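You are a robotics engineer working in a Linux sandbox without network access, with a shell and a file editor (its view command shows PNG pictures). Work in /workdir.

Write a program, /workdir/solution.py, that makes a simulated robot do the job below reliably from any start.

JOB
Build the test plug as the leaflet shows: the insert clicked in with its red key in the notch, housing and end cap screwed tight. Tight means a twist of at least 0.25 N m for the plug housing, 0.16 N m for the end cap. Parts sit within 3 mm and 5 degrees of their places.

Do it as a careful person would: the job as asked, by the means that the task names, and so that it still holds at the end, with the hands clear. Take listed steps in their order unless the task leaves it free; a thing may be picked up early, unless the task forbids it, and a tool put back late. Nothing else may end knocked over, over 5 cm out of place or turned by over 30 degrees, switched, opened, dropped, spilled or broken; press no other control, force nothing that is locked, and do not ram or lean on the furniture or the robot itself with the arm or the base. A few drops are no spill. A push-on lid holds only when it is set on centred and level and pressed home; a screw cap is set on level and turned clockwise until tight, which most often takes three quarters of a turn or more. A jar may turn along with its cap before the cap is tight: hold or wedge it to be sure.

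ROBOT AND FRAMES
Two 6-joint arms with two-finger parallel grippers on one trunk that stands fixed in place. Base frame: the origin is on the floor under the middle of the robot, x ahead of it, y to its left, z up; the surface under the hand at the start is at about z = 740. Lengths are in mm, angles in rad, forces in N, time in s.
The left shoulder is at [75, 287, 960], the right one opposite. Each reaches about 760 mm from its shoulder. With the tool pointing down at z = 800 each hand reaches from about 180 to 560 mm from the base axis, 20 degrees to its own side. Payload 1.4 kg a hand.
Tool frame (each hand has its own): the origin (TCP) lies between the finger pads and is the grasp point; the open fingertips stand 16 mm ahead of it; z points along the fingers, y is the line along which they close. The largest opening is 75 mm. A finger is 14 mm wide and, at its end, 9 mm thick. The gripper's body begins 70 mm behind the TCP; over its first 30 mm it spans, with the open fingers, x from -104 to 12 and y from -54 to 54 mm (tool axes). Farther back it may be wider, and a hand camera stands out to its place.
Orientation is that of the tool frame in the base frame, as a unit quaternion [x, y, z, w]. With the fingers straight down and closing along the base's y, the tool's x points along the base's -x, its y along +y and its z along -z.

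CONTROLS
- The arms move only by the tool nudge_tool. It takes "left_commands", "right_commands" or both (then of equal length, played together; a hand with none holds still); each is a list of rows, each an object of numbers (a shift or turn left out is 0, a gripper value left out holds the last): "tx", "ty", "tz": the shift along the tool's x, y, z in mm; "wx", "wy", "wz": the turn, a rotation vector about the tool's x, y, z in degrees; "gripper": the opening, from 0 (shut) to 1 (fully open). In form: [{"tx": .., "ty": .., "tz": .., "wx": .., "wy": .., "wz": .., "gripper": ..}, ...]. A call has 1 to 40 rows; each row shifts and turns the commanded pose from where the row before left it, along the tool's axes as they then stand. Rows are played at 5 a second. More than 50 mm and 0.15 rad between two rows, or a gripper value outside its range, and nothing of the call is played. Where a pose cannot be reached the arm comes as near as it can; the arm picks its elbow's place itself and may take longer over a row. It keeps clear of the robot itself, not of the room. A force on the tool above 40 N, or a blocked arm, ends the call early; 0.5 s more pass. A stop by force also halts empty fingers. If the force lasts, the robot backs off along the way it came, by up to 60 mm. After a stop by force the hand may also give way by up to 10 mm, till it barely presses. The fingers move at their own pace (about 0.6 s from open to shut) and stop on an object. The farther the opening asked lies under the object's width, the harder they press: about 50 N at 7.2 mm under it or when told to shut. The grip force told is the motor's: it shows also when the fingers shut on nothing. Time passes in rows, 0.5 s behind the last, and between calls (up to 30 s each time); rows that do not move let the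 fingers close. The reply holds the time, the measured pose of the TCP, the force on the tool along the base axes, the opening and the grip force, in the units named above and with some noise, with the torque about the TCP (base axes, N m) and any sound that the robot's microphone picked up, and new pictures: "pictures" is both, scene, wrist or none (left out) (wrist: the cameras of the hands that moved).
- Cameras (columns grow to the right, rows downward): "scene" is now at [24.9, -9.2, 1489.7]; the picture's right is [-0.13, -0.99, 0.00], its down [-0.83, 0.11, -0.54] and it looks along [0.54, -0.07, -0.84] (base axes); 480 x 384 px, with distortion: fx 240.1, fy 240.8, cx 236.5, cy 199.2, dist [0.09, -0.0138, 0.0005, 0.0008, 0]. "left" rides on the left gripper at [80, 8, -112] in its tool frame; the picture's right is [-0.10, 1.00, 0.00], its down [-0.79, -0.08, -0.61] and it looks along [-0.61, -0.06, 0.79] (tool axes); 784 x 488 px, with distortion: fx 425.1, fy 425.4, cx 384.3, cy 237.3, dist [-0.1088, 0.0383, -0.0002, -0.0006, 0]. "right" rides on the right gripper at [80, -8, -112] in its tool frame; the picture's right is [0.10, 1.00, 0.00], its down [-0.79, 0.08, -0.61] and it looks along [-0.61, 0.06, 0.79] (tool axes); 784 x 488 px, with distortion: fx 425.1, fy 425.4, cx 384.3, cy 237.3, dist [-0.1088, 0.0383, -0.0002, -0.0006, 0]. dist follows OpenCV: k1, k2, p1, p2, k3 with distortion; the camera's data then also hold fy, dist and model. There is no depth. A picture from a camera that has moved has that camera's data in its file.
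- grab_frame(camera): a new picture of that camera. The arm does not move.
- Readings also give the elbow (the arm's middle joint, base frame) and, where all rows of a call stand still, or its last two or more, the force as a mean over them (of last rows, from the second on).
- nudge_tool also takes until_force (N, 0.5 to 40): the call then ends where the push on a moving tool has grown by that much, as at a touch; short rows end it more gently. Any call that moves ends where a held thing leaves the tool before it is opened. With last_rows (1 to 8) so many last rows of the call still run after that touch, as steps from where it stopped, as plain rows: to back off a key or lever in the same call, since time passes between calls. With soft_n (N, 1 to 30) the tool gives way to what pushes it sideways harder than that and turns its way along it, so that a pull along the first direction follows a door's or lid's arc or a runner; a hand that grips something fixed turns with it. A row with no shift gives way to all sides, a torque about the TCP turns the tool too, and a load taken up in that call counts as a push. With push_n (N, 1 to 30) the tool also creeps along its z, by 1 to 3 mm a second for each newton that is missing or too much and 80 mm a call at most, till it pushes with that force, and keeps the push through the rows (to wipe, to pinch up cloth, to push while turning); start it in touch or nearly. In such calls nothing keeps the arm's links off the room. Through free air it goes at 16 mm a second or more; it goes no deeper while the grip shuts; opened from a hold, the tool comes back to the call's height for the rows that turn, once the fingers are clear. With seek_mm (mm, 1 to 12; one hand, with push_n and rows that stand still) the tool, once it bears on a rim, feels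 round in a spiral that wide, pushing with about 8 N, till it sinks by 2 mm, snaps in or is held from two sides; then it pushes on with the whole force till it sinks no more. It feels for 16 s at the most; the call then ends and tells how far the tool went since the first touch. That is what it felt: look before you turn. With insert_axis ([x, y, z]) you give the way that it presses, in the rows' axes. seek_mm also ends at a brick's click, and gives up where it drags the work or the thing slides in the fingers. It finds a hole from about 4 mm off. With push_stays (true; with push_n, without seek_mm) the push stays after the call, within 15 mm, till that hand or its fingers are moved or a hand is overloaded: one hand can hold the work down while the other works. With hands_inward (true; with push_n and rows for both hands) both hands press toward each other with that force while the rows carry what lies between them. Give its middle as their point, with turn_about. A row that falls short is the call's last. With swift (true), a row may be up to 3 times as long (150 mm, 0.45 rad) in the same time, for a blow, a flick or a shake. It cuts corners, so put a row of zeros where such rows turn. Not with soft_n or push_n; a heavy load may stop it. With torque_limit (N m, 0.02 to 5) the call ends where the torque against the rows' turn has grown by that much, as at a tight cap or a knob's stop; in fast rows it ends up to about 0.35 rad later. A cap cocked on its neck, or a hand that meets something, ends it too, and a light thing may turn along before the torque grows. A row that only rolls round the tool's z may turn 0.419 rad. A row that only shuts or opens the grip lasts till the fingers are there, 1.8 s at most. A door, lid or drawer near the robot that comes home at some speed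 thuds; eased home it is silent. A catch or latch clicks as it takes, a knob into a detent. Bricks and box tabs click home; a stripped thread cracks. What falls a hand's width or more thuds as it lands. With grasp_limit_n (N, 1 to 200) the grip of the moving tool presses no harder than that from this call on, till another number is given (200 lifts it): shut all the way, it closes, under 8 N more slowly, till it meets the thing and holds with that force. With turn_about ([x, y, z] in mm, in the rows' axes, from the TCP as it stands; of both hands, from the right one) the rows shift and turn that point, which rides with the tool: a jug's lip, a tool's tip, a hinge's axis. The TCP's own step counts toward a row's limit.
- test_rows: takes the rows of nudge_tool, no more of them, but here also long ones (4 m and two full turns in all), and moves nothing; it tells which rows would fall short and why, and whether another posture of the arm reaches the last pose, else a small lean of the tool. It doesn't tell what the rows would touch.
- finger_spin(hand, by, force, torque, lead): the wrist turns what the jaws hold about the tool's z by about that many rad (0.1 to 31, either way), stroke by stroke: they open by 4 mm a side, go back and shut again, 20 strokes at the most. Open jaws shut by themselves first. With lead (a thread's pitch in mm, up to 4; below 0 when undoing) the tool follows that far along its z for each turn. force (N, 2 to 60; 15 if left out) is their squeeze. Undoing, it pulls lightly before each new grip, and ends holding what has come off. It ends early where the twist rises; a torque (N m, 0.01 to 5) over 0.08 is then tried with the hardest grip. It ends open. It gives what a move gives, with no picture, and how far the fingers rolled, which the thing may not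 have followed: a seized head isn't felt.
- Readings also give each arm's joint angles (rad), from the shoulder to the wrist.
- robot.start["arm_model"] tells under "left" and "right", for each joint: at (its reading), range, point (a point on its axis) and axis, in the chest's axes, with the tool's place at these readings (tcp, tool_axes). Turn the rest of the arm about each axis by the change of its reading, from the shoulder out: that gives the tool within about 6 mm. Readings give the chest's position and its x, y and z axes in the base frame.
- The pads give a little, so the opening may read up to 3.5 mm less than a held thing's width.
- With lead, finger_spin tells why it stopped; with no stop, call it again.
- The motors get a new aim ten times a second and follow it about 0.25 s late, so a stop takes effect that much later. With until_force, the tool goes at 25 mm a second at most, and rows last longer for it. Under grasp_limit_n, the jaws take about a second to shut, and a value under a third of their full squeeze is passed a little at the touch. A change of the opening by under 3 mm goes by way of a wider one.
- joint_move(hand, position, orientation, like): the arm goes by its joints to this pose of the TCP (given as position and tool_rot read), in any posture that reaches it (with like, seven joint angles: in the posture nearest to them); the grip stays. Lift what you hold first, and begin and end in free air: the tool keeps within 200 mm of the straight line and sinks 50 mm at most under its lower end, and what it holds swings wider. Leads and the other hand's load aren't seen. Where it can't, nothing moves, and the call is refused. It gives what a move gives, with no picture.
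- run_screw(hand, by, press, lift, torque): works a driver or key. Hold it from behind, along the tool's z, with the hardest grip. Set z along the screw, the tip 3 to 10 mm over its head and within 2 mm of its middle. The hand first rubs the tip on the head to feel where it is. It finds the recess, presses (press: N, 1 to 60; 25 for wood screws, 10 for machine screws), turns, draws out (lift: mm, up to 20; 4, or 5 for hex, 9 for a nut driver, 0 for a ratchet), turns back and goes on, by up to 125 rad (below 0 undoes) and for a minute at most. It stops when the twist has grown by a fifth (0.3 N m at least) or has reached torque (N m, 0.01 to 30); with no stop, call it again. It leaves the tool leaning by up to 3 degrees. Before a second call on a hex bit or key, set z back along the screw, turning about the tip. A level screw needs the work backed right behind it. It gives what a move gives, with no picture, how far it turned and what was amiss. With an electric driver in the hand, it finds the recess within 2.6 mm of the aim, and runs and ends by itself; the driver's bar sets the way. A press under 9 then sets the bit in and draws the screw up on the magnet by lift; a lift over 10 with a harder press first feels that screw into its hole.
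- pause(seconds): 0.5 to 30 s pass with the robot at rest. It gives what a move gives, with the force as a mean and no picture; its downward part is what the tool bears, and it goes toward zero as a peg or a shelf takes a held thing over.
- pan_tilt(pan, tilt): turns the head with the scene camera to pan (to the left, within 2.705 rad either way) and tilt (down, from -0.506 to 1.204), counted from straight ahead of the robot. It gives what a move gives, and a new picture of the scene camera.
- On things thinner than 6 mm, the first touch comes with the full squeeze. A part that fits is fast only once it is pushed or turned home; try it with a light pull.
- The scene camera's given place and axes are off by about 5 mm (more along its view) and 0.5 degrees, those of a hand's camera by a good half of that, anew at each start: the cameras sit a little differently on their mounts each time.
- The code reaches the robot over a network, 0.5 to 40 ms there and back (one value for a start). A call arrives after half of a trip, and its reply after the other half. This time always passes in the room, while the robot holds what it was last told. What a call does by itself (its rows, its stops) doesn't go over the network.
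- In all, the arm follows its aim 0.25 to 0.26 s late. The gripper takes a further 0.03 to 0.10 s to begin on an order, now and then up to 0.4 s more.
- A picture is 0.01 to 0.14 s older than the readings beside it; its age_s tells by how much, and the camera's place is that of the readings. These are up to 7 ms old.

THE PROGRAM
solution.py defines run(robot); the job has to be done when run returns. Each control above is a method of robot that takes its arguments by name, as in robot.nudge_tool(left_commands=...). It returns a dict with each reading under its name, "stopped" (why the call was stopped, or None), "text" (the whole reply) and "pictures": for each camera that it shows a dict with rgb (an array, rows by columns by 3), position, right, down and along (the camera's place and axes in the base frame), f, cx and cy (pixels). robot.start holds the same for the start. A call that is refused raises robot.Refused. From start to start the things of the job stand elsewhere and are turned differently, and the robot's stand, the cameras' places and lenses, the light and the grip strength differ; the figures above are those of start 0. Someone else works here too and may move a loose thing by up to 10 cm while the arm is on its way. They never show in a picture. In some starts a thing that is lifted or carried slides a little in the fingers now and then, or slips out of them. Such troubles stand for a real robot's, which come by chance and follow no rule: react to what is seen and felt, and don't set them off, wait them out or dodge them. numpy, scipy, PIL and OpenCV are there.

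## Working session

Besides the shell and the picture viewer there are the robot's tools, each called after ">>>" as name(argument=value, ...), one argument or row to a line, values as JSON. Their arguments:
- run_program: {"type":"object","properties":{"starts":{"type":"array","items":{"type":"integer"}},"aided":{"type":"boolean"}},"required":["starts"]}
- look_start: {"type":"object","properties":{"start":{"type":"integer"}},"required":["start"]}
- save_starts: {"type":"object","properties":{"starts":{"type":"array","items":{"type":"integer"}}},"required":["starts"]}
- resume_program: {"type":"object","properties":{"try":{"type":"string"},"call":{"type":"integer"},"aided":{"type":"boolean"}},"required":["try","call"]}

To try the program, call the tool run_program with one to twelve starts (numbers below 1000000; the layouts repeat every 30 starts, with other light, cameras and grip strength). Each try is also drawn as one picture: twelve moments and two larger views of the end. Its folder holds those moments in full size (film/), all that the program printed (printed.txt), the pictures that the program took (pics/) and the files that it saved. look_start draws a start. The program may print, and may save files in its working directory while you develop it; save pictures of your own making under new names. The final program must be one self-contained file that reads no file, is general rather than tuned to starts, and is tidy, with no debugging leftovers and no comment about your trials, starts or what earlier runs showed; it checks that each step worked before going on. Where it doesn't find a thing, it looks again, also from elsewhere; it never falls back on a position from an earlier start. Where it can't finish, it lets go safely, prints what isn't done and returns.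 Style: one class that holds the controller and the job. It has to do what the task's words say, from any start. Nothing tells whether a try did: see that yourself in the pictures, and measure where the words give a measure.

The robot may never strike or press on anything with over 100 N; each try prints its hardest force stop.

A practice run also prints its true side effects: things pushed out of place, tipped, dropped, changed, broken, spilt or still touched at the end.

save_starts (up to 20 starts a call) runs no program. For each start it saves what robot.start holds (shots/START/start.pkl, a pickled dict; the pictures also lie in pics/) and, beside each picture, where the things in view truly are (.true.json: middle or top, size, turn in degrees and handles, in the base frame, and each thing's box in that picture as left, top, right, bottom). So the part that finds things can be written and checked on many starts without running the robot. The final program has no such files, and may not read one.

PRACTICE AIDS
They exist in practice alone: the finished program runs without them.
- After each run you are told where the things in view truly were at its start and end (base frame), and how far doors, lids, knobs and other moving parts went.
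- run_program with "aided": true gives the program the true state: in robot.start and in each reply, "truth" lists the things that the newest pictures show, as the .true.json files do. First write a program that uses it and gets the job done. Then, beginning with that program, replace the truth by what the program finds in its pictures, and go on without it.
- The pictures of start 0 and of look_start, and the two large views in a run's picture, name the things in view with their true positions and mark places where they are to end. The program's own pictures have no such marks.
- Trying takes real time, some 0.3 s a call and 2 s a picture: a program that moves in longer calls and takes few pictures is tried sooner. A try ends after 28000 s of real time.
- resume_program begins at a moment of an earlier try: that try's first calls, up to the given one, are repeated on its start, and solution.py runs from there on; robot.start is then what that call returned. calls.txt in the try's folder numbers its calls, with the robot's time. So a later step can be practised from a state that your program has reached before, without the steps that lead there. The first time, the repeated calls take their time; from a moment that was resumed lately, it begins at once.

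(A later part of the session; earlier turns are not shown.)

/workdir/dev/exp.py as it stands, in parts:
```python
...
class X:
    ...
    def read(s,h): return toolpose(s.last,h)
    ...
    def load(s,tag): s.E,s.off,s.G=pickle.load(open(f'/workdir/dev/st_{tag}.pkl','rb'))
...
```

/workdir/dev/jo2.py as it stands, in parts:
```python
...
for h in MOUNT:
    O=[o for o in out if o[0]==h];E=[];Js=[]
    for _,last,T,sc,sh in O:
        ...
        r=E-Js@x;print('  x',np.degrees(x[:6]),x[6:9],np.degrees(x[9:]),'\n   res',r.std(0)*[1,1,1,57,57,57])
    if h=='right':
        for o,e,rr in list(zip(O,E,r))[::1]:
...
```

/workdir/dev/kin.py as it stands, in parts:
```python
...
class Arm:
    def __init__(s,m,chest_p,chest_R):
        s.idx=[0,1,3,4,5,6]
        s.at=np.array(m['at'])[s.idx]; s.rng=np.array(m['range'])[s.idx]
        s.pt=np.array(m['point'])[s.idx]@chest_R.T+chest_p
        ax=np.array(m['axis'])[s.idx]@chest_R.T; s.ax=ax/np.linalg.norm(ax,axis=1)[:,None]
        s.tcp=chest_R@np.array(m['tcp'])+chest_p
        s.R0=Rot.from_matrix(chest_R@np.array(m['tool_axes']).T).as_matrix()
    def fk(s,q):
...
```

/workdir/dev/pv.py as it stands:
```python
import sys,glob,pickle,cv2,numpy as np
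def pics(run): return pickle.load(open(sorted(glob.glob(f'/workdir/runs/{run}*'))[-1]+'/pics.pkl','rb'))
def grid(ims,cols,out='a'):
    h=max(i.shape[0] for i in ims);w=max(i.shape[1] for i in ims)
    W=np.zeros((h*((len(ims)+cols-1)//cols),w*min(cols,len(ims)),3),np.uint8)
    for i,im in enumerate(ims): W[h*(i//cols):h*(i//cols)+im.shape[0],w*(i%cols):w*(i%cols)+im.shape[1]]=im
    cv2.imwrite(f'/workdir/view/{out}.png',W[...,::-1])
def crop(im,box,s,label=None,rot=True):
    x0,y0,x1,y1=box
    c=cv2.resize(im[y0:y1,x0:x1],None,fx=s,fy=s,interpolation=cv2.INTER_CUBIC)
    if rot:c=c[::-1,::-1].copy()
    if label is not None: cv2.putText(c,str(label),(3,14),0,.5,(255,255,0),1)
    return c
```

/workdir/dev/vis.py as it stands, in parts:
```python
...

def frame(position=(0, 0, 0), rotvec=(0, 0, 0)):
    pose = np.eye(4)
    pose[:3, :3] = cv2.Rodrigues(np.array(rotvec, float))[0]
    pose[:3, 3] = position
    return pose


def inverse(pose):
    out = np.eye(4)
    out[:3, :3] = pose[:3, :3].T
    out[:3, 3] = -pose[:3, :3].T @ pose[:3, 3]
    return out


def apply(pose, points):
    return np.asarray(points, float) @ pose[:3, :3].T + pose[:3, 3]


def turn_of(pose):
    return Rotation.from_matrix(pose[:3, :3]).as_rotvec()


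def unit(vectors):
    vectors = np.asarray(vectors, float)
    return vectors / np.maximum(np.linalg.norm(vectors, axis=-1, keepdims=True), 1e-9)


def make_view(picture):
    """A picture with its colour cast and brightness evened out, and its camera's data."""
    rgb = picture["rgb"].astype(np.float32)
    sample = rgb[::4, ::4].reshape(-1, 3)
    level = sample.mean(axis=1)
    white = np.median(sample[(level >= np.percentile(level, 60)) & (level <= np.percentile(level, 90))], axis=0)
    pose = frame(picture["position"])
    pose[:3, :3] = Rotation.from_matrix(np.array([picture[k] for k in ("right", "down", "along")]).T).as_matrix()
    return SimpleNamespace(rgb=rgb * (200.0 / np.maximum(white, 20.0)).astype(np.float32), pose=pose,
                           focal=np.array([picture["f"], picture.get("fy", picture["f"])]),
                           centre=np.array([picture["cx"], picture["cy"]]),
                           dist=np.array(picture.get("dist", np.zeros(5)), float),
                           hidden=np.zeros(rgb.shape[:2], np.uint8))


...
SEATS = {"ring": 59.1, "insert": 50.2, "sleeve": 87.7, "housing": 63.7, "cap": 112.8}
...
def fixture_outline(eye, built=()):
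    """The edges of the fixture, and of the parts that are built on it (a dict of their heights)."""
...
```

```bash
cd /workdir && sed -i 's/O=\[o for o in out if o\[0\]==h\];/O=[o for o in out if o[0]==h];O=[o for o in O[(6 if h=="right" else 0):] if o[3]>.67 and o[4]>.7];/' dev/jo2.py && sed -i "s/if h=='right':/if 0:/" dev/jo2.py && python3 dev/jo2.py
```

```text
left 27 raw mean [ 0.45  3.28 -1.18  0.92  0.09  1.58] sd [0.86 1.02 1.02 0.2  0.13 0.14]
  fk-read [0.31 0.26 0.3 ]
  x [-0.27  0.27  0.03  0.53  0.51  1.44] [-0.28  0.32 -0.54] [ 0.16  0.   -0.   -0.   -0.    0.    0.  ] 
   res [0.77 0.68 0.93 0.16 0.1  0.15]
  x [-0.27 -2.2   0.04  0.48  0.53  1.4 ] [-0.48  0.59 -0.33] [ 0.1   0.   -2.29 -0.31 -0.42  0.93  0.01] 
   res [0.72 0.66 0.55 0.16 0.08 0.15]
  x [-0.17  0.34  0.38  0.12  0.52  1.38] [-0.9   0.01 -2.62] [-0.01  0.   -0.   -0.   -0.    0.    0.  ] 
   res [0.75 0.66 0.92 0.16 0.11 0.15]
right 31 raw mean [  2.47 -11.34  -4.65  -1.75   2.2   -2.82] sd [1.73 1.96 1.92 0.45 0.57 0.43]
  fk-read [0.23 0.22 0.26]
  x [-1.6   0.39  0.22  2.17 -0.05  3.21] [-2.7  -2.48  0.79] [-1.86  0.    0.   -0.   -0.    0.   -0.  ] 
   res [0.98 0.81 0.68 0.24 0.28 0.26]
  x [-1.59  1.57 -1.24  2.38 -0.03  3.24] [-1.34 -0.99  0.7 ] [-1.88  0.    0.8  -1.26 -0.25  0.76 -0.05] 
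   res [0.88 0.81 0.54 0.18 0.3  0.26]
  x [-0.78 -0.23  0.95  2.09 -0.03  3.28] [-8.65 -1.08  1.29] [-1.13  0.    0.   -0.   -0.   -0.   -0.  ] 
   res [0.97 0.69 0.55 0.25 0.28 0.26]
```

```bash
cd /workdir
rm -f view/a.png; python3 - <<'E'
import sys;sys.path.insert(0,'dev')
from pv import *
for r in ('008','009','010','011','012','013'):
    print(r,[(i,p['name']) for i,p in enumerate(pics(r))][:14])
E
```

```text
008 [(0, 'fix'), (1, 'ring_table'), (2, 'ring_between'), (3, 'ring_held'), (4, 'ring_over'), (5, 'ring_over'), (6, 'ring_down'), (7, 'ring_rel'), (8, 'ring_done')]
009 [(0, 'hard'), (1, 'near'), (2, 'down'), (3, 'ring_rel'), (4, 'ring_done')]
010 [(0, 'pause'), (1, 'pause'), (2, 'pause'), (3, 'pause'), (4, 'pause'), (5, 'still'), (6, 'still'), (7, 'still'), (8, 'still'), (9, 'ramp0'), (10, 'ramp0'), (11, 'ramp0'), (12, 'ramp0'), (13, 'ramp0')]
011 [(0, 'ringcal'), (1, 'ringcal'), (2, 'ringcal'), (3, 'ringcal'), (4, 'ringcal'), (5, 'fix'), (6, 'ins'), (7, 'ins'), (8, 'ins'), (9, 'ins')]
012 [(0, 'ins'), (1, 'ins'), (2, 'ins'), (3, 'ins'), (4, 'ins'), (5, 'insert_table'), (6, 'insert_between'), (7, 'insert_held'), (8, 'insert_over'), (9, 'insert_over')]
013 [(0, 'insert_table'), (1, 'insert_between'), (2, 'insert_held'), (3, 'insert_over'), (4, 'insert_over'), (5, 'insert_servo'), (6, 'insert_servo'), (7, 'insert_servo'), (8, 'insert_servo'), (9, 'insert_servo'), (10, 'insert_servo'), (11, 'down'), (12, 'down'), (13, 'down')]
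```

```bash
cd /workdir && rm -f view/a.png; python3 - <<'E'
import sys;sys.path.insert(0,'dev')
from pv import *
a=pics('008');b=pics('013');c=pics('012')
ims=[crop(a[1]['pic']['rgb'],(230,40,540,290),1.6),crop(a[2]['pic']['rgb'],(230,100,540,350),1.6),crop(a[3]['pic']['rgb'],(230,40,540,290),1.6)]
ims+=[crop(b[i]['pic']['rgb'],(270,110,500,300),2.1) for i in (0,2,11)]
grid(ims,3)
E
```

```text
(no output)
```

View /workdir/view/a.png

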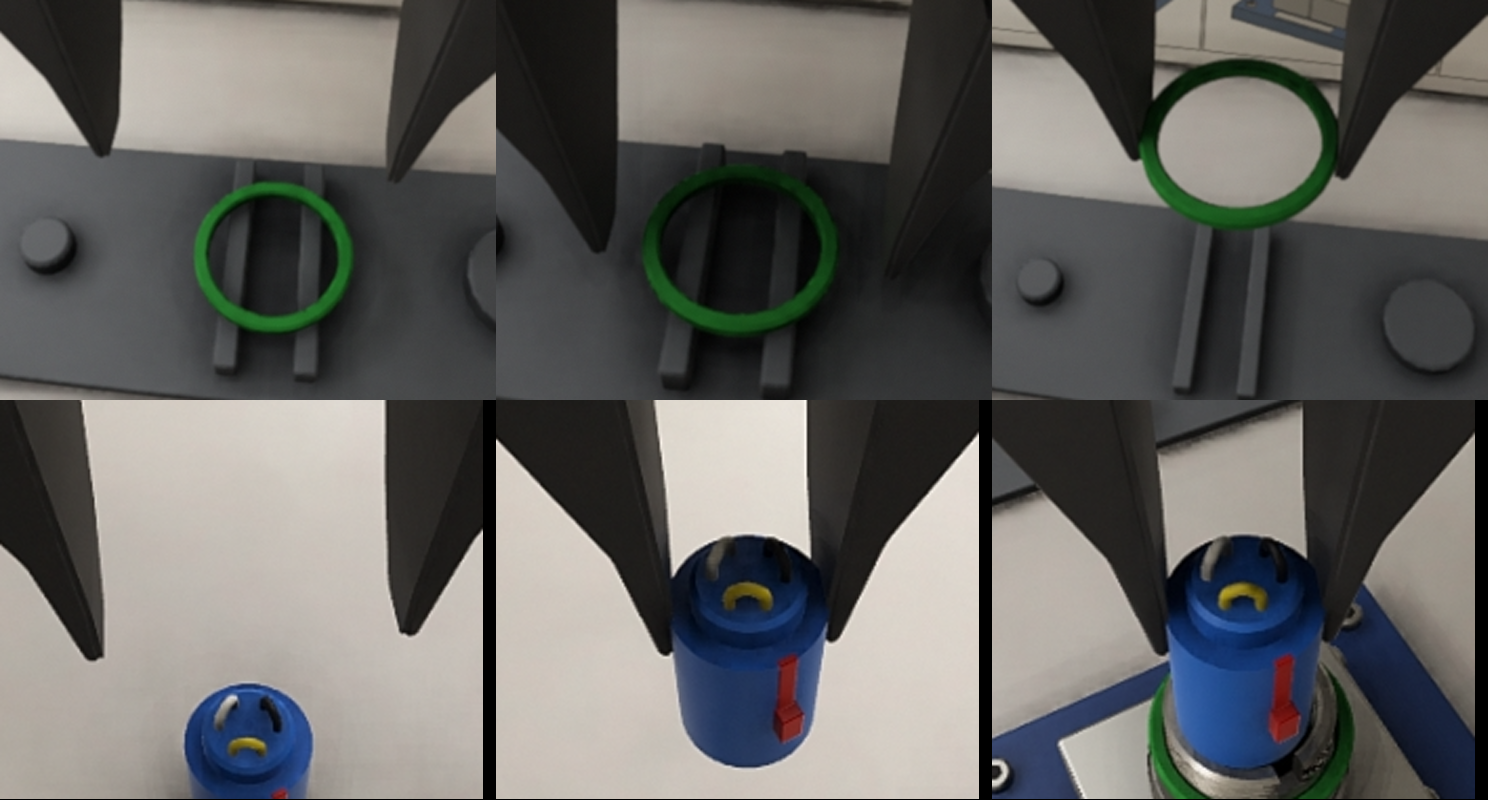

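```bash
cd /workdir && python3 - <<'E'
s=open('dev/vis.py').read()
i=s.index('def frame(');j=s.index('def unit(')
s=s[:i]+'''def frame(position=(0, 0, 0), rotvec=(0, 0, 0)):
    """A pose as a 4 x 4 matrix; arrays of positions or turns give an array of poses."""
    position, rotvec = np.broadcast_arrays(np.asarray(position, float), np.asarray(rotvec, float))
    pose = np.zeros(position.shape[:-1] + (4, 4))
    pose[..., :3, :3] = Rotation.from_rotvec(np.array(rotvec).reshape(-1, 3)).as_matrix().reshape(pose[..., :3, :3].shape)
    pose[..., :3, 3], pose[..., 3, 3] = position, 1
    return pose


def frame_of_axes(position, axes):
    return frame(position, Rotation.from_matrix(np.array(axes, float).T).as_rotvec())


def inverse(pose):
    out = np.array(pose)
    out[..., :3, :3] = np.swapaxes(pose[..., :3, :3], -1, -2)
    out[..., :3, 3:] = -out[..., :3, :3] @ pose[..., :3, 3:]
    return out


def apply(pose, points):
    points = np.asarray(points, float) @ np.swapaxes(pose[..., :3, :3], -1, -2)
    return points + (pose[:3, 3] if pose.ndim == 2 else pose[..., None, :3, 3])


def turn_of(pose):
    return Rotation.from_matrix(pose[..., :3, :3].reshape(-1, 3, 3)).as_rotvec().reshape(pose.shape[:-2] + (3,))


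'''+s[j:]
s=s.replace('''    pose = frame(picture["position"])
    pose[:3, :3] = Rotation.from_matrix(np.array([picture[k] for k in ("right", "down", "along")]).T).as_matrix()
''','''    pose = frame_of_axes(picture["position"], [picture[axis] for axis in ("right", "down", "along")])
''')
open('dev/vis.py','w').write(s)
E
cat > dev/arm.py <<'E'
from vis import *


def make_arm(model, chest):
    used = [i for i, axis in enumerate(model["axis"]) if np.any(axis)]
    low, high = np.array(model["range"])[used].T
    return SimpleNamespace(used=used, zero=np.array(model["at"])[used], low=low, high=high, errors=np.zeros(6),
                           points=apply(chest, np.array(model["point"])[used]),
                           axes=unit(np.array(model["axis"])[used] @ chest[:3, :3].T),
                           tool=chest @ frame_of_axes(model["tcp"], model["tool_axes"]))


def chain(arm, joints):
    """For rows of joint angles: the tool's poses, the joints' places, and how the tool moves with each joint."""
    pose, places, axes = np.tile(np.eye(4), (len(joints), 1, 1)), [], []
    for point, axis, angle in zip(arm.points, arm.axes, (joints - arm.zero).T):
        places.append(pose[:, :3, :3] @ point + pose[:, :3, 3])
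        axes.append(pose[:, :3, :3] @ axis)
        turn = frame(rotvec=angle[:, None] * axis)
        turn[:, :3, 3] = point - turn[:, :3, :3] @ point
        pose = pose @ turn
    pose, places, axes = pose @ arm.tool, np.stack(places, axis=1), np.stack(axes, axis=1)
    return pose, places, np.concatenate([np.cross(axes, pose[:, None, :3, 3] - places), axes], axis=2)


def gap_between(start, end):
    """Shift and turn, along the base axes, from one pose to another."""
    return np.concatenate([end[..., :3, 3] - start[..., :3, 3], turn_of(end @ inverse(start))], axis=-1)


def bearing(vectors):
    return np.arctan2(vectors[..., 1], vectors[..., 0])


def solve(arm, poses, seed=None, margin=0.06):
    """True joint angles for an array of tool poses, and which poses they reach within the joints' ranges."""
    joints = np.tile((0, 0.4, 1.7, 0.9, 1.57, 0) if seed is None else seed, (len(poses), 1))
    if seed is None:
        swing = bearing(poses[:, :3, 3] - arm.points[0]) - bearing(arm.points[3] - arm.points[0])
        joints[:, 0] = arm.zero[0] + arm.axes[0, 2] * ((swing + np.pi) % (2 * np.pi) - np.pi)
    scale, missed = np.array([1, 1, 1, 200, 200, 200.0]), np.ones(len(poses), bool)
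    for _ in range(24):
        index = np.flatnonzero(missed)
        if not len(index):
            break
        tools, _, motion = chain(arm, joints[index])
        gap, motion = gap_between(tools, poses[index]) * scale, motion * scale
        step = np.linalg.solve(motion @ np.swapaxes(motion, 1, 2) + 100 * np.eye(6), motion @ gap[..., None])[..., 0]
        step /= np.maximum(np.abs(step).max(axis=1, keepdims=True) / 0.5, 1)
        joints[index] = np.clip(joints[index] + step, arm.low + arm.errors + margin, arm.high + arm.errors - margin)
        missed[index] = np.linalg.norm(gap, axis=1) > 0.1
    return joints, ~missed
E
cat > dev/collect.py <<'E'
import sys,pickle;sys.path.insert(0,'/workdir/dev')
from arm import *
def run(robot):
    last=robot.start;chest=frame_of_axes(last['chest position'],last['chest axes'])
    arms={h:make_arm(last['arm_model'][h],chest) for h in('left','right')}
    cmd={}
    for h,a in arms.items():
        q=np.array(last[h+'_joint angles'])[a.used];m=np.r_[q[0],-.25,1.75,1.25,1.57,0];e=np.r_[-1.,m[1:]]
        P=chain(a,np.vstack([np.linspace(q,m,11),np.linspace(m,e,19)[1:]]))[0];D=inverse(P[:-1])@P[1:]
        cmd[h+'_commands']=[dict(zip(('tx','ty','tz','wx','wy','wz'),map(float,np.r_[d[:3,3],np.degrees(turn_of(d))]))) for d in D]
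    r=robot.nudge_tool(**cmd)
    s=robot.grab_frame(camera='scene')
    pickle.dump(dict(start=last,r=r,scene=s),open('scene.pkl','wb'))
    if r['stopped']: print(r['stopped'])
E
cat > solution.py <<'E'
import sys;sys.path.insert(0,'/workdir/dev')
from collect import run
E
python3 - <<'E'
import sys,pickle,time;sys.path.insert(0,'/workdir/dev')
from arm import *
np.set_printoptions(precision=2,suppress=True)
d=pickle.load(open('/workdir/shots/1/start.pkl','rb'));chest=frame_of_axes(d['chest position'],d['chest axes'])
rng=np.random.default_rng(0)
for h in('left','right'):
    a=make_arm(d['arm_model'][h],chest);print(a.low,a.high,chain(a,np.array([[-1,-.25,1.75,1.25,1.57,0]]))[0][0][:3,3])
    Q=rng.uniform([-1,0,.3,-1.4,.8,-1.95],[1.2,1.9,2.8,1.4,2.3,1.95],(4000,6));P=chain(a,Q)[0];k=(P[:,2,2]<-.5)&(P[:,2,3]>740)&(np.hypot(*(P[:,:2,3]-a.points[0,:2]).T)>150);t=time.time()
    q,ok=solve(a,P[k]);print(k.sum(),ok.mean(),np.abs(q-Q[k])[ok].max(),time.time()-t)
E
```

```text
[-2.58 -1.54  0.03 -1.54  0.03 -2.06] [3.02 2.06 3.05 1.54 3.11 2.06] [ 193.25  506.66 1054.23]
768 1.0 0.010503215445522296 0.07202887535095215
[-2.58 -1.54  0.03 -1.54  0.03 -2.06] [3.02 2.06 3.05 1.54 3.11 2.06] [ 193.28 -507.06 1054.25]
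792 1.0 0.010414581217932595 0.05170607566833496
```

>>> run_program(
  starts=[30,31,32,33,34,35,36,37,38,39],
  aided=true,
)

```text
start 30: the program ran to its end; ended at 6 s after 2 calls; force stops 0; side effects: none; picture: runs/029_start30/film.png
truly, at the start (base frame, mm): sealing ring middle [604.0, -39.0, 757.0], turned -133.0 degrees; spacer sleeve middle [419.0, -38.0, 751.0], turned 118.0 degrees; contact insert middle [634.0, 113.0, 765.0], turned 165.0 degrees; plug housing middle [380.0, -144.0, 771.0], turned 150.0 degrees; end cap middle [421.0, -227.0, 750.0], turned 65.0 degrees; peg board middle [604.0, -39.0, 747.0], turned -133.0 degrees; leaflet middle [722.0, -181.0, 873.0], turned -129.0 degrees
truly, at the end (base frame, mm): sealing ring middle [604.0, -39.0, 757.0], turned -133.0 degrees; spacer sleeve middle [419.0, -38.0, 751.0], turned 118.0 degrees; contact insert middle [634.0, 113.0, 765.0], turned 165.0 degrees; plug housing middle [380.0, -144.0, 771.0], turned 150.0 degrees; end cap middle [421.0, -227.0, 750.0], turned 65.0 degrees; terminal block middle [393.0, -614.0, 753.0], turned -140.0 degrees; bench bin middle [424.0, -650.0, 782.0], turned -135.0 degrees; terminal block middle [456.0, -687.0, 753.0], turned -130.0 degrees

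start 31: the program ran to its end; ended at 6 s after 2 calls; force stops 0; side effects: none; picture: runs/029_start31/film.png
truly, at the start (base frame, mm): sealing ring middle [422.0, -170.0, 757.0], turned -137.0 degrees; spacer sleeve middle [245.0, -207.0, 751.0], turned -64.0 degrees; contact insert middle [398.0, 104.0, 765.0], turned -14.0 degrees; plug housing middle [493.0, -42.0, 776.0], turned -113.0 degrees; end cap middle [337.0, -300.0, 755.0], turned -128.0 degrees; leaflet middle [500.0, -370.0, 873.0], turned -138.0 degrees; peg board middle [422.0, -170.0, 747.0], turned -137.0 degrees
truly, at the end (base frame, mm): sealing ring middle [422.0, -170.0, 757.0], turned -137.0 degrees; spacer sleeve middle [245.0, -207.0, 751.0], turned -64.0 degrees; contact insert middle [398.0, 104.0, 765.0], turned -14.0 degrees; plug housing middle [493.0, -42.0, 776.0], turned -113.0 degrees; end cap middle [337.0, -300.0, 755.0], turned -128.0 degrees; terminal block middle [216.0, -721.0, 753.0], turned -140.0 degrees; bench bin middle [247.0, -757.0, 782.0], turned -135.0 degrees; leaflet middle [500.0, -370.0, 873.0], turned -138.0 degrees; terminal block middle [279.0, -793.0, 753.0], turned -130.0 degrees

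start 32: the program ran to its end; ended at 6 s after 2 calls; force stops 0; side effects: none; picture: runs/029_start32/film.png
truly, at the start (base frame, mm): sealing ring middle [523.0, 170.0, 757.0], turned -45.0 degrees; spacer sleeve middle [486.0, 21.0, 751.0], turned -19.0 degrees; contact insert middle [689.0, -73.0, 765.0], turned -172.0 degrees; plug housing middle [412.0, 332.0, 771.0], turned -51.0 degrees; end cap middle [315.0, 101.0, 750.0], turned 65.0 degrees; peg board middle [523.0, 170.0, 747.0], turned -45.0 degrees
truly, at the end (base frame, mm): sealing ring middle [523.0, 170.0, 757.0], turned -45.0 degrees; spacer sleeve middle [486.0, 21.0, 751.0], turned -19.0 degrees; contact insert middle [689.0, -73.0, 765.0], turned -172.0 degrees; plug housing middle [412.0, 332.0, 771.0], turned -51.0 degrees; end cap middle [315.0, 101.0, 750.0], turned 65.0 degrees

start 33: the program ran to its end; ended at 7 s after 2 calls; force stops 0; side effects: none; picture: runs/029_start33/film.png
truly, at the start (base frame, mm): sealing ring middle [466.0, -116.0, 757.0], turned -131.0 degrees; spacer sleeve middle [285.0, -68.0, 751.0], turned -63.0 degrees; contact insert middle [501.0, -46.0, 771.0], turned 85.0 degrees; plug housing middle [508.0, 21.0, 774.0], turned -126.0 degrees; end cap middle [375.0, -260.0, 754.0], turned 100.0 degrees; peg board middle [466.0, -116.0, 747.0], turned -131.0 degrees; leaflet middle [658.0, -241.0, 873.0], turned -132.0 degrees
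truly, at the end (base frame, mm): sealing ring middle [466.0, -116.0, 757.0], turned -131.0 degrees; spacer sleeve middle [285.0, -68.0, 751.0], turned -63.0 degrees; contact insert middle [501.0, -46.0, 771.0], turned 85.0 degrees; plug housing middle [508.0, 21.0, 774.0], turned -126.0 degrees; end cap middle [375.0, -260.0, 754.0], turned 100.0 degrees; terminal block middle [251.0, -685.0, 753.0], turned -140.0 degrees; bench bin middle [283.0, -721.0, 782.0], turned -135.0 degrees; terminal block middle [315.0, -757.0, 753.0], turned -130.0 degrees

start 34: the program ran to its end; ended at 6 s after 2 calls; force stops 0; side effects: none; picture: runs/029_start34/film.png
truly, at the start (base frame, mm): sealing ring middle [417.0, -134.0, 757.0], turned -135.0 degrees; spacer sleeve middle [230.0, -269.0, 751.0], turned 107.0 degrees; contact insert middle [508.0, -74.0, 771.0], turned -124.0 degrees; plug housing middle [514.0, 127.0, 771.0], turned -123.0 degrees; end cap middle [256.0, -138.0, 750.0], turned 90.0 degrees; peg board middle [417.0, -134.0, 747.0], turned -135.0 degrees; leaflet middle [640.0, -201.0, 873.0], turned -140.0 degrees
truly, at the end (base frame, mm): sealing ring middle [417.0, -134.0, 757.0], turned -135.0 degrees; spacer sleeve middle [230.0, -269.0, 751.0], turned 107.0 degrees; contact insert middle [508.0, -74.0, 771.0], turned -124.0 degrees; plug housing middle [514.0, 127.0, 771.0], turned -123.0 degrees; end cap middle [256.0, -138.0, 750.0], turned 90.0 degrees; terminal block middle [216.0, -721.0, 753.0], turned -140.0 degrees; bench bin middle [247.0, -757.0, 782.0], turned -135.0 degrees; terminal block middle [279.0, -793.0, 753.0], turned -130.0 degrees

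start 35: the program ran to its end; ended at 6 s after 2 calls; force stops 0; side effects: none; picture: runs/029_start35/film.png
truly, at the start (base frame, mm): sealing ring middle [523.0, -170.0, 757.0], turned -135.0 degrees; spacer sleeve middle [595.0, -141.0, 757.0], turned 97.0 degrees; contact insert middle [520.0, 1.0, 765.0], turned 0.0 degrees; plug housing middle [325.0, -159.0, 771.0], turned -175.0 degrees; end cap middle [462.0, -324.0, 750.0], turned -8.0 degrees; peg board middle [523.0, -170.0, 747.0], turned -135.0 degrees
truly, at the end (base frame, mm): sealing ring middle [523.0, -170.0, 757.0], turned -135.0 degrees; spacer sleeve middle [595.0, -141.0, 757.0], turned 97.0 degrees; contact insert middle [520.0, 1.0, 765.0], turned 0.0 degrees; plug housing middle [325.0, -159.0, 771.0], turned -175.0 degrees; end cap middle [462.0, -324.0, 750.0], turned -8.0 degrees; terminal block middle [322.0, -756.0, 753.0], turned -140.0 degrees; bench bin middle [354.0, -792.0, 782.0], turned -135.0 degrees

start 36: the program ran to its end; ended at 6 s after 2 calls; force stops 0; side effects: none; picture: runs/029_start36/film.png
truly, at the start (base frame, mm): sealing ring middle [523.0, -99.0, 757.0], turned -135.0 degrees; spacer sleeve middle [309.0, -125.0, 751.0], turned 2.0 degrees; contact insert middle [622.0, 151.0, 765.0], turned 102.0 degrees; plug housing middle [518.0, 97.0, 771.0], turned 45.0 degrees; end cap middle [273.0, -199.0, 750.0], turned -71.0 degrees; peg board middle [523.0, -99.0, 747.0], turned -135.0 degrees
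truly, at the end (base frame, mm): sealing ring middle [523.0, -99.0, 757.0], turned -135.0 degrees; spacer sleeve middle [309.0, -125.0, 751.0], turned 2.0 degrees; contact insert middle [622.0, 151.0, 765.0], turned 102.0 degrees; plug housing middle [518.0, 97.0, 771.0], turned 45.0 degrees; end cap middle [273.0, -199.0, 750.0], turned -71.0 degrees; terminal block middle [322.0, -685.0, 753.0], turned -140.0 degrees; bench bin middle [354.0, -721.0, 782.0], turned -135.0 degrees; terminal block middle [386.0, -757.0, 753.0], turned -130.0 degrees

start 37: the program ran to its end; ended at 6 s after 2 calls; force stops 0; side effects: none; picture: runs/029_start37/film.png
truly, at the start (base frame, mm): sealing ring middle [523.0, -28.0, 757.0], turned -135.0 degrees; spacer sleeve middle [720.0, 178.0, 751.0], turned 145.0 degrees; contact insert middle [562.0, -95.0, 765.0], turned -128.0 degrees; plug housing middle [397.0, -46.0, 771.0], turned -176.0 degrees; end cap middle [508.0, -142.0, 750.0], turned -37.0 degrees; peg board middle [523.0, -28.0, 747.0], turned -135.0 degrees; leaflet middle [687.0, -172.0, 873.0], turned -139.0 degrees
truly, at the end (base frame, mm): sealing ring middle [523.0, -28.0, 757.0], turned -135.0 degrees; spacer sleeve middle [720.0, 178.0, 751.0], turned 145.0 degrees; contact insert middle [562.0, -95.0, 765.0], turned -128.0 degrees; plug housing middle [397.0, -46.0, 771.0], turned -176.0 degrees; end cap middle [508.0, -142.0, 750.0], turned -37.0 degrees; terminal block middle [322.0, -614.0, 753.0], turned -140.0 degrees; bench bin middle [354.0, -650.0, 782.0], turned -135.0 degrees; terminal block middle [386.0, -687.0, 753.0], turned -130.0 degrees

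start 38: the program ran to its end; ended at 6 s after 2 calls; force stops 0; side effects: none; picture: runs/029_start38/film.png
truly, at the start (base frame, mm): sealing ring middle [428.0, -91.0, 757.0], turned -140.0 degrees; spacer sleeve middle [385.0, -184.0, 755.0], turned 92.0 degrees; contact insert middle [292.0, -123.0, 753.0], turned 39.0 degrees; plug housing middle [432.0, -226.0, 771.0], turned 32.0 degrees; end cap middle [571.0, 161.0, 750.0], turned -166.0 degrees; peg board middle [428.0, -91.0, 747.0], turned -140.0 degrees; leaflet middle [645.0, -236.0, 873.0], turned -133.0 degrees; terminal block middle [322.0, -614.0, 753.0], turned -140.0 degrees
truly, at the end (base frame, mm): sealing ring middle [428.0, -91.0, 757.0], turned -140.0 degrees; spacer sleeve middle [385.0, -184.0, 755.0], turned 92.0 degrees; contact insert middle [292.0, -123.0, 753.0], turned 39.0 degrees; plug housing middle [432.0, -226.0, 771.0], turned 32.0 degrees; end cap middle [571.0, 161.0, 750.0], turned -166.0 degrees; terminal block middle [322.0, -614.0, 753.0], turned -140.0 degrees; bench bin middle [354.0, -650.0, 782.0], turned -135.0 degrees; terminal block middle [386.0, -687.0, 753.0], turned -130.0 degrees

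start 39: the program ran to its end; ended at 6 s after 2 calls; force stops 0; side effects: none; picture: runs/029_start39/film.png
truly, at the start (base frame, mm): sealing ring middle [523.0, -281.0, 757.0], turned -140.0 degrees; spacer sleeve middle [498.0, -334.0, 757.0], turned 106.0 degrees; contact insert middle [364.0, -414.0, 752.0], turned -57.0 degrees; plug housing middle [682.0, -106.0, 771.0], turned -63.0 degrees; end cap middle [449.0, -213.0, 750.0], turned 124.0 degrees; peg board middle [523.0, -281.0, 747.0], turned -140.0 degrees; leaflet middle [641.0, -422.0, 873.0], turned -136.0 degrees
truly, at the end (base frame, mm): sealing ring middle [523.0, -281.0, 757.0], turned -140.0 degrees; spacer sleeve middle [498.0, -334.0, 757.0], turned 106.0 degrees; contact insert middle [364.0, -414.0, 752.0], turned -57.0 degrees; plug housing middle [682.0, -106.0, 771.0], turned -63.0 degrees; end cap middle [449.0, -213.0, 750.0], turned 124.0 degrees
```

>>> run_program(
  starts=[40,41,42,43,44,45,46,47,48,49],
  aided=true,
)

```text
start 40: the program ran to its end; ended at 6 s after 2 calls; force stops 0; side effects: none; picture: runs/030_start40/film.png
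truly, at the start (base frame, mm): sealing ring middle [501.0, -66.0, 757.0], turned -132.0 degrees; spacer sleeve middle [291.0, -120.0, 751.0], turned 32.0 degrees; contact insert middle [514.0, 121.0, 765.0], turned -12.0 degrees; plug housing middle [475.0, -168.0, 775.0], turned -143.0 degrees; end cap middle [627.0, 91.0, 750.0], turned 4.0 degrees; peg board middle [501.0, -66.0, 747.0], turned -132.0 degrees; leaflet middle [662.0, -178.0, 873.0], turned -133.0 degrees
truly, at the end (base frame, mm): sealing ring middle [501.0, -66.0, 757.0], turned -132.0 degrees; spacer sleeve middle [291.0, -120.0, 751.0], turned 32.0 degrees; contact insert middle [514.0, 121.0, 765.0], turned -12.0 degrees; plug housing middle [475.0, -168.0, 775.0], turned -143.0 degrees; end cap middle [627.0, 91.0, 750.0], turned 4.0 degrees; terminal block middle [287.0, -650.0, 753.0], turned -140.0 degrees; bench bin middle [318.0, -686.0, 782.0], turned -135.0 degrees; terminal block middle [350.0, -722.0, 753.0], turned -130.0 degrees

start 41: the program ran to its end; ended at 6 s after 2 calls; force stops 0; side effects: none; picture: runs/030_start41/film.png
truly, at the start (base frame, mm): sealing ring middle [492.0, -7.0, 757.0], turned -139.0 degrees; spacer sleeve middle [602.0, -33.0, 751.0], turned -54.0 degrees; contact insert middle [552.0, -90.0, 765.0], turned -128.0 degrees; plug housing middle [398.0, -44.0, 777.0], turned -33.0 degrees; end cap middle [353.0, -96.0, 755.0], turned 29.0 degrees; peg board middle [492.0, -7.0, 747.0], turned -139.0 degrees
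truly, at the end (base frame, mm): sealing ring middle [492.0, -7.0, 757.0], turned -139.0 degrees; spacer sleeve middle [602.0, -33.0, 751.0], turned -54.0 degrees; contact insert middle [552.0, -90.0, 765.0], turned -128.0 degrees; plug housing middle [398.0, -44.0, 777.0], turned -33.0 degrees; end cap middle [353.0, -96.0, 755.0], turned 29.0 degrees; terminal block middle [357.0, -579.0, 753.0], turned -140.0 degrees; bench bin middle [389.0, -615.0, 782.0], turned -135.0 degrees; terminal block middle [421.0, -651.0, 753.0], turned -130.0 degrees

start 42: the program ran to its end; ended at 6 s after 2 calls; force stops 0; side effects: none; picture: runs/030_start42/film.png
truly, at the start (base frame, mm): sealing ring middle [529.0, -191.0, 757.0], turned -130.0 degrees; spacer sleeve middle [534.0, -58.0, 751.0], turned 179.0 degrees; contact insert middle [522.0, 34.0, 765.0], turned 95.0 degrees; plug housing middle [416.0, -274.0, 777.0], turned -53.0 degrees; end cap middle [412.0, -176.0, 750.0], turned 33.0 degrees; peg board middle [529.0, -191.0, 747.0], turned -130.0 degrees; leaflet middle [687.0, -316.0, 873.0], turned -126.0 degrees
truly, at the end (base frame, mm): sealing ring middle [529.0, -191.0, 757.0], turned -130.0 degrees; spacer sleeve middle [534.0, -58.0, 751.0], turned 179.0 degrees; contact insert middle [522.0, 34.0, 765.0], turned 95.0 degrees; plug housing middle [416.0, -274.0, 777.0], turned -53.0 degrees; end cap middle [412.0, -176.0, 750.0], turned 33.0 degrees; terminal block middle [322.0, -756.0, 753.0], turned -140.0 degrees; bench bin middle [354.0, -792.0, 782.0], turned -135.0 degrees

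start 43: the program ran to its end; ended at 6 s after 2 calls; force stops 0; side effects: none; picture: runs/030_start43/film.png
truly, at the start (base frame, mm): sealing ring middle [500.0, -178.0, 757.0], turned -135.0 degrees; spacer sleeve middle [450.0, -152.0, 751.0], turned 159.0 degrees; contact insert middle [340.0, -57.0, 765.0], turned -40.0 degrees; plug housing middle [685.0, -8.0, 771.0], turned -138.0 degrees; end cap middle [360.0, -278.0, 754.0], turned -54.0 degrees; leaflet middle [550.0, -402.0, 873.0], turned -140.0 degrees; peg board middle [500.0, -178.0, 747.0], turned -135.0 degrees
truly, at the end (base frame, mm): sealing ring middle [500.0, -178.0, 757.0], turned -135.0 degrees; spacer sleeve middle [450.0, -152.0, 751.0], turned 159.0 degrees; contact insert middle [340.0, -57.0, 765.0], turned -40.0 degrees; plug housing middle [685.0, -8.0, 771.0], turned -138.0 degrees; end cap middle [360.0, -278.0, 754.0], turned -54.0 degrees; terminal block middle [287.0, -791.0, 753.0], turned -140.0 degrees; leaflet middle [550.0, -402.0, 873.0], turned -140.0 degrees; bench bin middle [318.0, -827.0, 782.0], turned -135.0 degrees

start 44: the program ran to its end; ended at 6 s after 2 calls; force stops 0; side effects: none; picture: runs/030_start44/film.png
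truly, at the start (base frame, mm): sealing ring middle [577.0, -3.0, 757.0], turned -141.0 degrees; spacer sleeve middle [439.0, -196.0, 751.0], turned -140.0 degrees; contact insert middle [691.0, 222.0, 765.0], turned -64.0 degrees; plug housing middle [501.0, 229.0, 771.0], turned 150.0 degrees; end cap middle [624.0, 154.0, 750.0], turned -98.0 degrees; peg board middle [577.0, -3.0, 747.0], turned -141.0 degrees
truly, at the end (base frame, mm): sealing ring middle [577.0, -3.0, 757.0], turned -141.0 degrees; spacer sleeve middle [439.0, -196.0, 751.0], turned -140.0 degrees; contact insert middle [691.0, 222.0, 765.0], turned -64.0 degrees; plug housing middle [501.0, 229.0, 771.0], turned 150.0 degrees; end cap middle [624.0, 154.0, 750.0], turned -98.0 degrees; terminal block middle [357.0, -579.0, 753.0], turned -140.0 degrees; bench bin middle [389.0, -615.0, 782.0], turned -135.0 degrees; terminal block middle [421.0, -651.0, 753.0], turned -130.0 degrees

start 45: the program ran to its end; ended at 6 s after 2 calls; force stops 0; side effects: none; picture: runs/030_start45/film.png
truly, at the start (base frame, mm): sealing ring middle [422.0, -123.0, 757.0], turned -136.0 degrees; spacer sleeve middle [602.0, -20.0, 751.0], turned -177.0 degrees; contact insert middle [569.0, 36.0, 765.0], turned 167.0 degrees; plug housing middle [471.0, 87.0, 771.0], turned -2.0 degrees; end cap middle [350.0, -256.0, 754.0], turned -154.0 degrees; peg board middle [422.0, -123.0, 747.0], turned -136.0 degrees; leaflet middle [557.0, -263.0, 873.0], turned -137.0 degrees
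truly, at the end (base frame, mm): sealing ring middle [422.0, -123.0, 757.0], turned -136.0 degrees; spacer sleeve middle [602.0, -20.0, 751.0], turned -177.0 degrees; contact insert middle [569.0, 36.0, 765.0], turned 167.0 degrees; plug housing middle [471.0, 87.0, 771.0], turned -2.0 degrees; end cap middle [350.0, -256.0, 754.0], turned -154.0 degrees; terminal block middle [251.0, -685.0, 753.0], turned -140.0 degrees; bench bin middle [283.0, -721.0, 782.0], turned -135.0 degrees; terminal block middle [315.0, -757.0, 753.0], turned -130.0 degrees

start 46: the program ran to its end; ended at 6 s after 2 calls; force stops 0; side effects: none; picture: runs/030_start46/film.png
truly, at the start (base frame, mm): sealing ring middle [453.0, -170.0, 757.0], turned -135.0 degrees; spacer sleeve middle [300.0, -189.0, 751.0], turned 95.0 degrees; contact insert middle [518.0, 23.0, 765.0], turned 47.0 degrees; plug housing middle [406.0, 29.0, 771.0], turned -68.0 degrees; end cap middle [344.0, -239.0, 756.0], turned 58.0 degrees; peg board middle [453.0, -170.0, 747.0], turned -135.0 degrees; leaflet middle [558.0, -375.0, 873.0], turned -119.0 degrees
truly, at the end (base frame, mm): sealing ring middle [453.0, -170.0, 757.0], turned -135.0 degrees; spacer sleeve middle [300.0, -189.0, 751.0], turned 95.0 degrees; contact insert middle [518.0, 23.0, 765.0], turned 47.0 degrees; plug housing middle [406.0, 29.0, 771.0], turned -68.0 degrees; end cap middle [344.0, -239.0, 756.0], turned 58.0 degrees; terminal block middle [251.0, -756.0, 753.0], turned -140.0 degrees; bench bin middle [283.0, -792.0, 782.0], turned -135.0 degrees; leaflet middle [558.0, -375.0, 873.0], turned -119.0 degrees

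start 47: the program ran to its end; ended at 6 s after 2 calls; force stops 0; side effects: none; picture: runs/030_start47/film.png
truly, at the start (base frame, mm): sealing ring middle [523.0, -170.0, 757.0], turned -135.0 degrees; spacer sleeve middle [605.0, -190.0, 751.0], turned -91.0 degrees; contact insert middle [524.0, -78.0, 765.0], turned -73.0 degrees; plug housing middle [352.0, -134.0, 771.0], turned 84.0 degrees; end cap middle [692.0, -28.0, 750.0], turned -24.0 degrees; peg board middle [523.0, -170.0, 747.0], turned -135.0 degrees; leaflet middle [730.0, -262.0, 873.0], turned -131.0 degrees
truly, at the end (base frame, mm): sealing ring middle [523.0, -170.0, 757.0], turned -135.0 degrees; spacer sleeve middle [605.0, -190.0, 751.0], turned -91.0 degrees; contact insert middle [524.0, -78.0, 765.0], turned -73.0 degrees; plug housing middle [352.0, -134.0, 771.0], turned 84.0 degrees; end cap middle [692.0, -28.0, 750.0], turned -24.0 degrees; terminal block middle [322.0, -756.0, 753.0], turned -140.0 degrees; bench bin middle [354.0, -792.0, 782.0], turned -135.0 degrees

start 48: the program ran to its end; ended at 6 s after 2 calls; force stops 0; side effects: none; picture: runs/030_start48/film.png
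truly, at the start (base frame, mm): sealing ring middle [559.0, 7.0, 757.0], turned -135.0 degrees; spacer sleeve middle [556.0, 151.0, 751.0], turned -24.0 degrees; contact insert middle [466.0, 206.0, 765.0], turned -31.0 degrees; plug housing middle [376.0, -173.0, 771.0], turned 147.0 degrees; end cap middle [494.0, -170.0, 750.0], turned -12.0 degrees; terminal block middle [357.0, -579.0, 753.0], turned -140.0 degrees; bench bin middle [389.0, -615.0, 782.0], turned -135.0 degrees; terminal block middle [421.0, -651.0, 753.0], turned -130.0 degrees; peg board middle [559.0, 7.0, 747.0], turned -135.0 degrees
truly, at the end (base frame, mm): sealing ring middle [559.0, 7.0, 757.0], turned -135.0 degrees; spacer sleeve middle [556.0, 151.0, 751.0], turned -24.0 degrees; contact insert middle [466.0, 206.0, 765.0], turned -31.0 degrees; plug housing middle [376.0, -173.0, 771.0], turned 147.0 degrees; end cap middle [494.0, -170.0, 750.0], turned -12.0 degrees; terminal block middle [357.0, -579.0, 753.0], turned -140.0 degrees; bench bin middle [389.0, -615.0, 782.0], turned -135.0 degrees; terminal block middle [421.0, -651.0, 753.0], turned -130.0 degrees

start 49: the program ran to its end; ended at 6 s after 2 calls; force stops 0; side effects: none; picture: runs/030_start49/film.png
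truly, at the start (base frame, mm): sealing ring middle [575.0, 9.0, 757.0], turned -128.0 degrees; spacer sleeve middle [592.0, 84.0, 757.0], turned -143.0 degrees; contact insert middle [348.0, 90.0, 765.0], turned -83.0 degrees; plug housing middle [480.0, -37.0, 775.0], turned 27.0 degrees; end cap middle [366.0, -29.0, 750.0], turned 171.0 degrees; peg board middle [575.0, 9.0, 747.0], turned -128.0 degrees; leaflet middle [625.0, -262.0, 873.0], turned -145.0 degrees
truly, at the end (base frame, mm): sealing ring middle [575.0, 9.0, 757.0], turned -128.0 degrees; spacer sleeve middle [592.0, 84.0, 757.0], turned -143.0 degrees; contact insert middle [348.0, 90.0, 765.0], turned -83.0 degrees; plug housing middle [480.0, -37.0, 775.0], turned 27.0 degrees; end cap middle [366.0, -29.0, 750.0], turned 171.0 degrees; terminal block middle [322.0, -614.0, 753.0], turned -140.0 degrees; bench bin middle [354.0, -651.0, 782.0], turned -135.0 degrees; terminal block middle [385.0, -687.0, 753.0], turned -130.0 degrees
```

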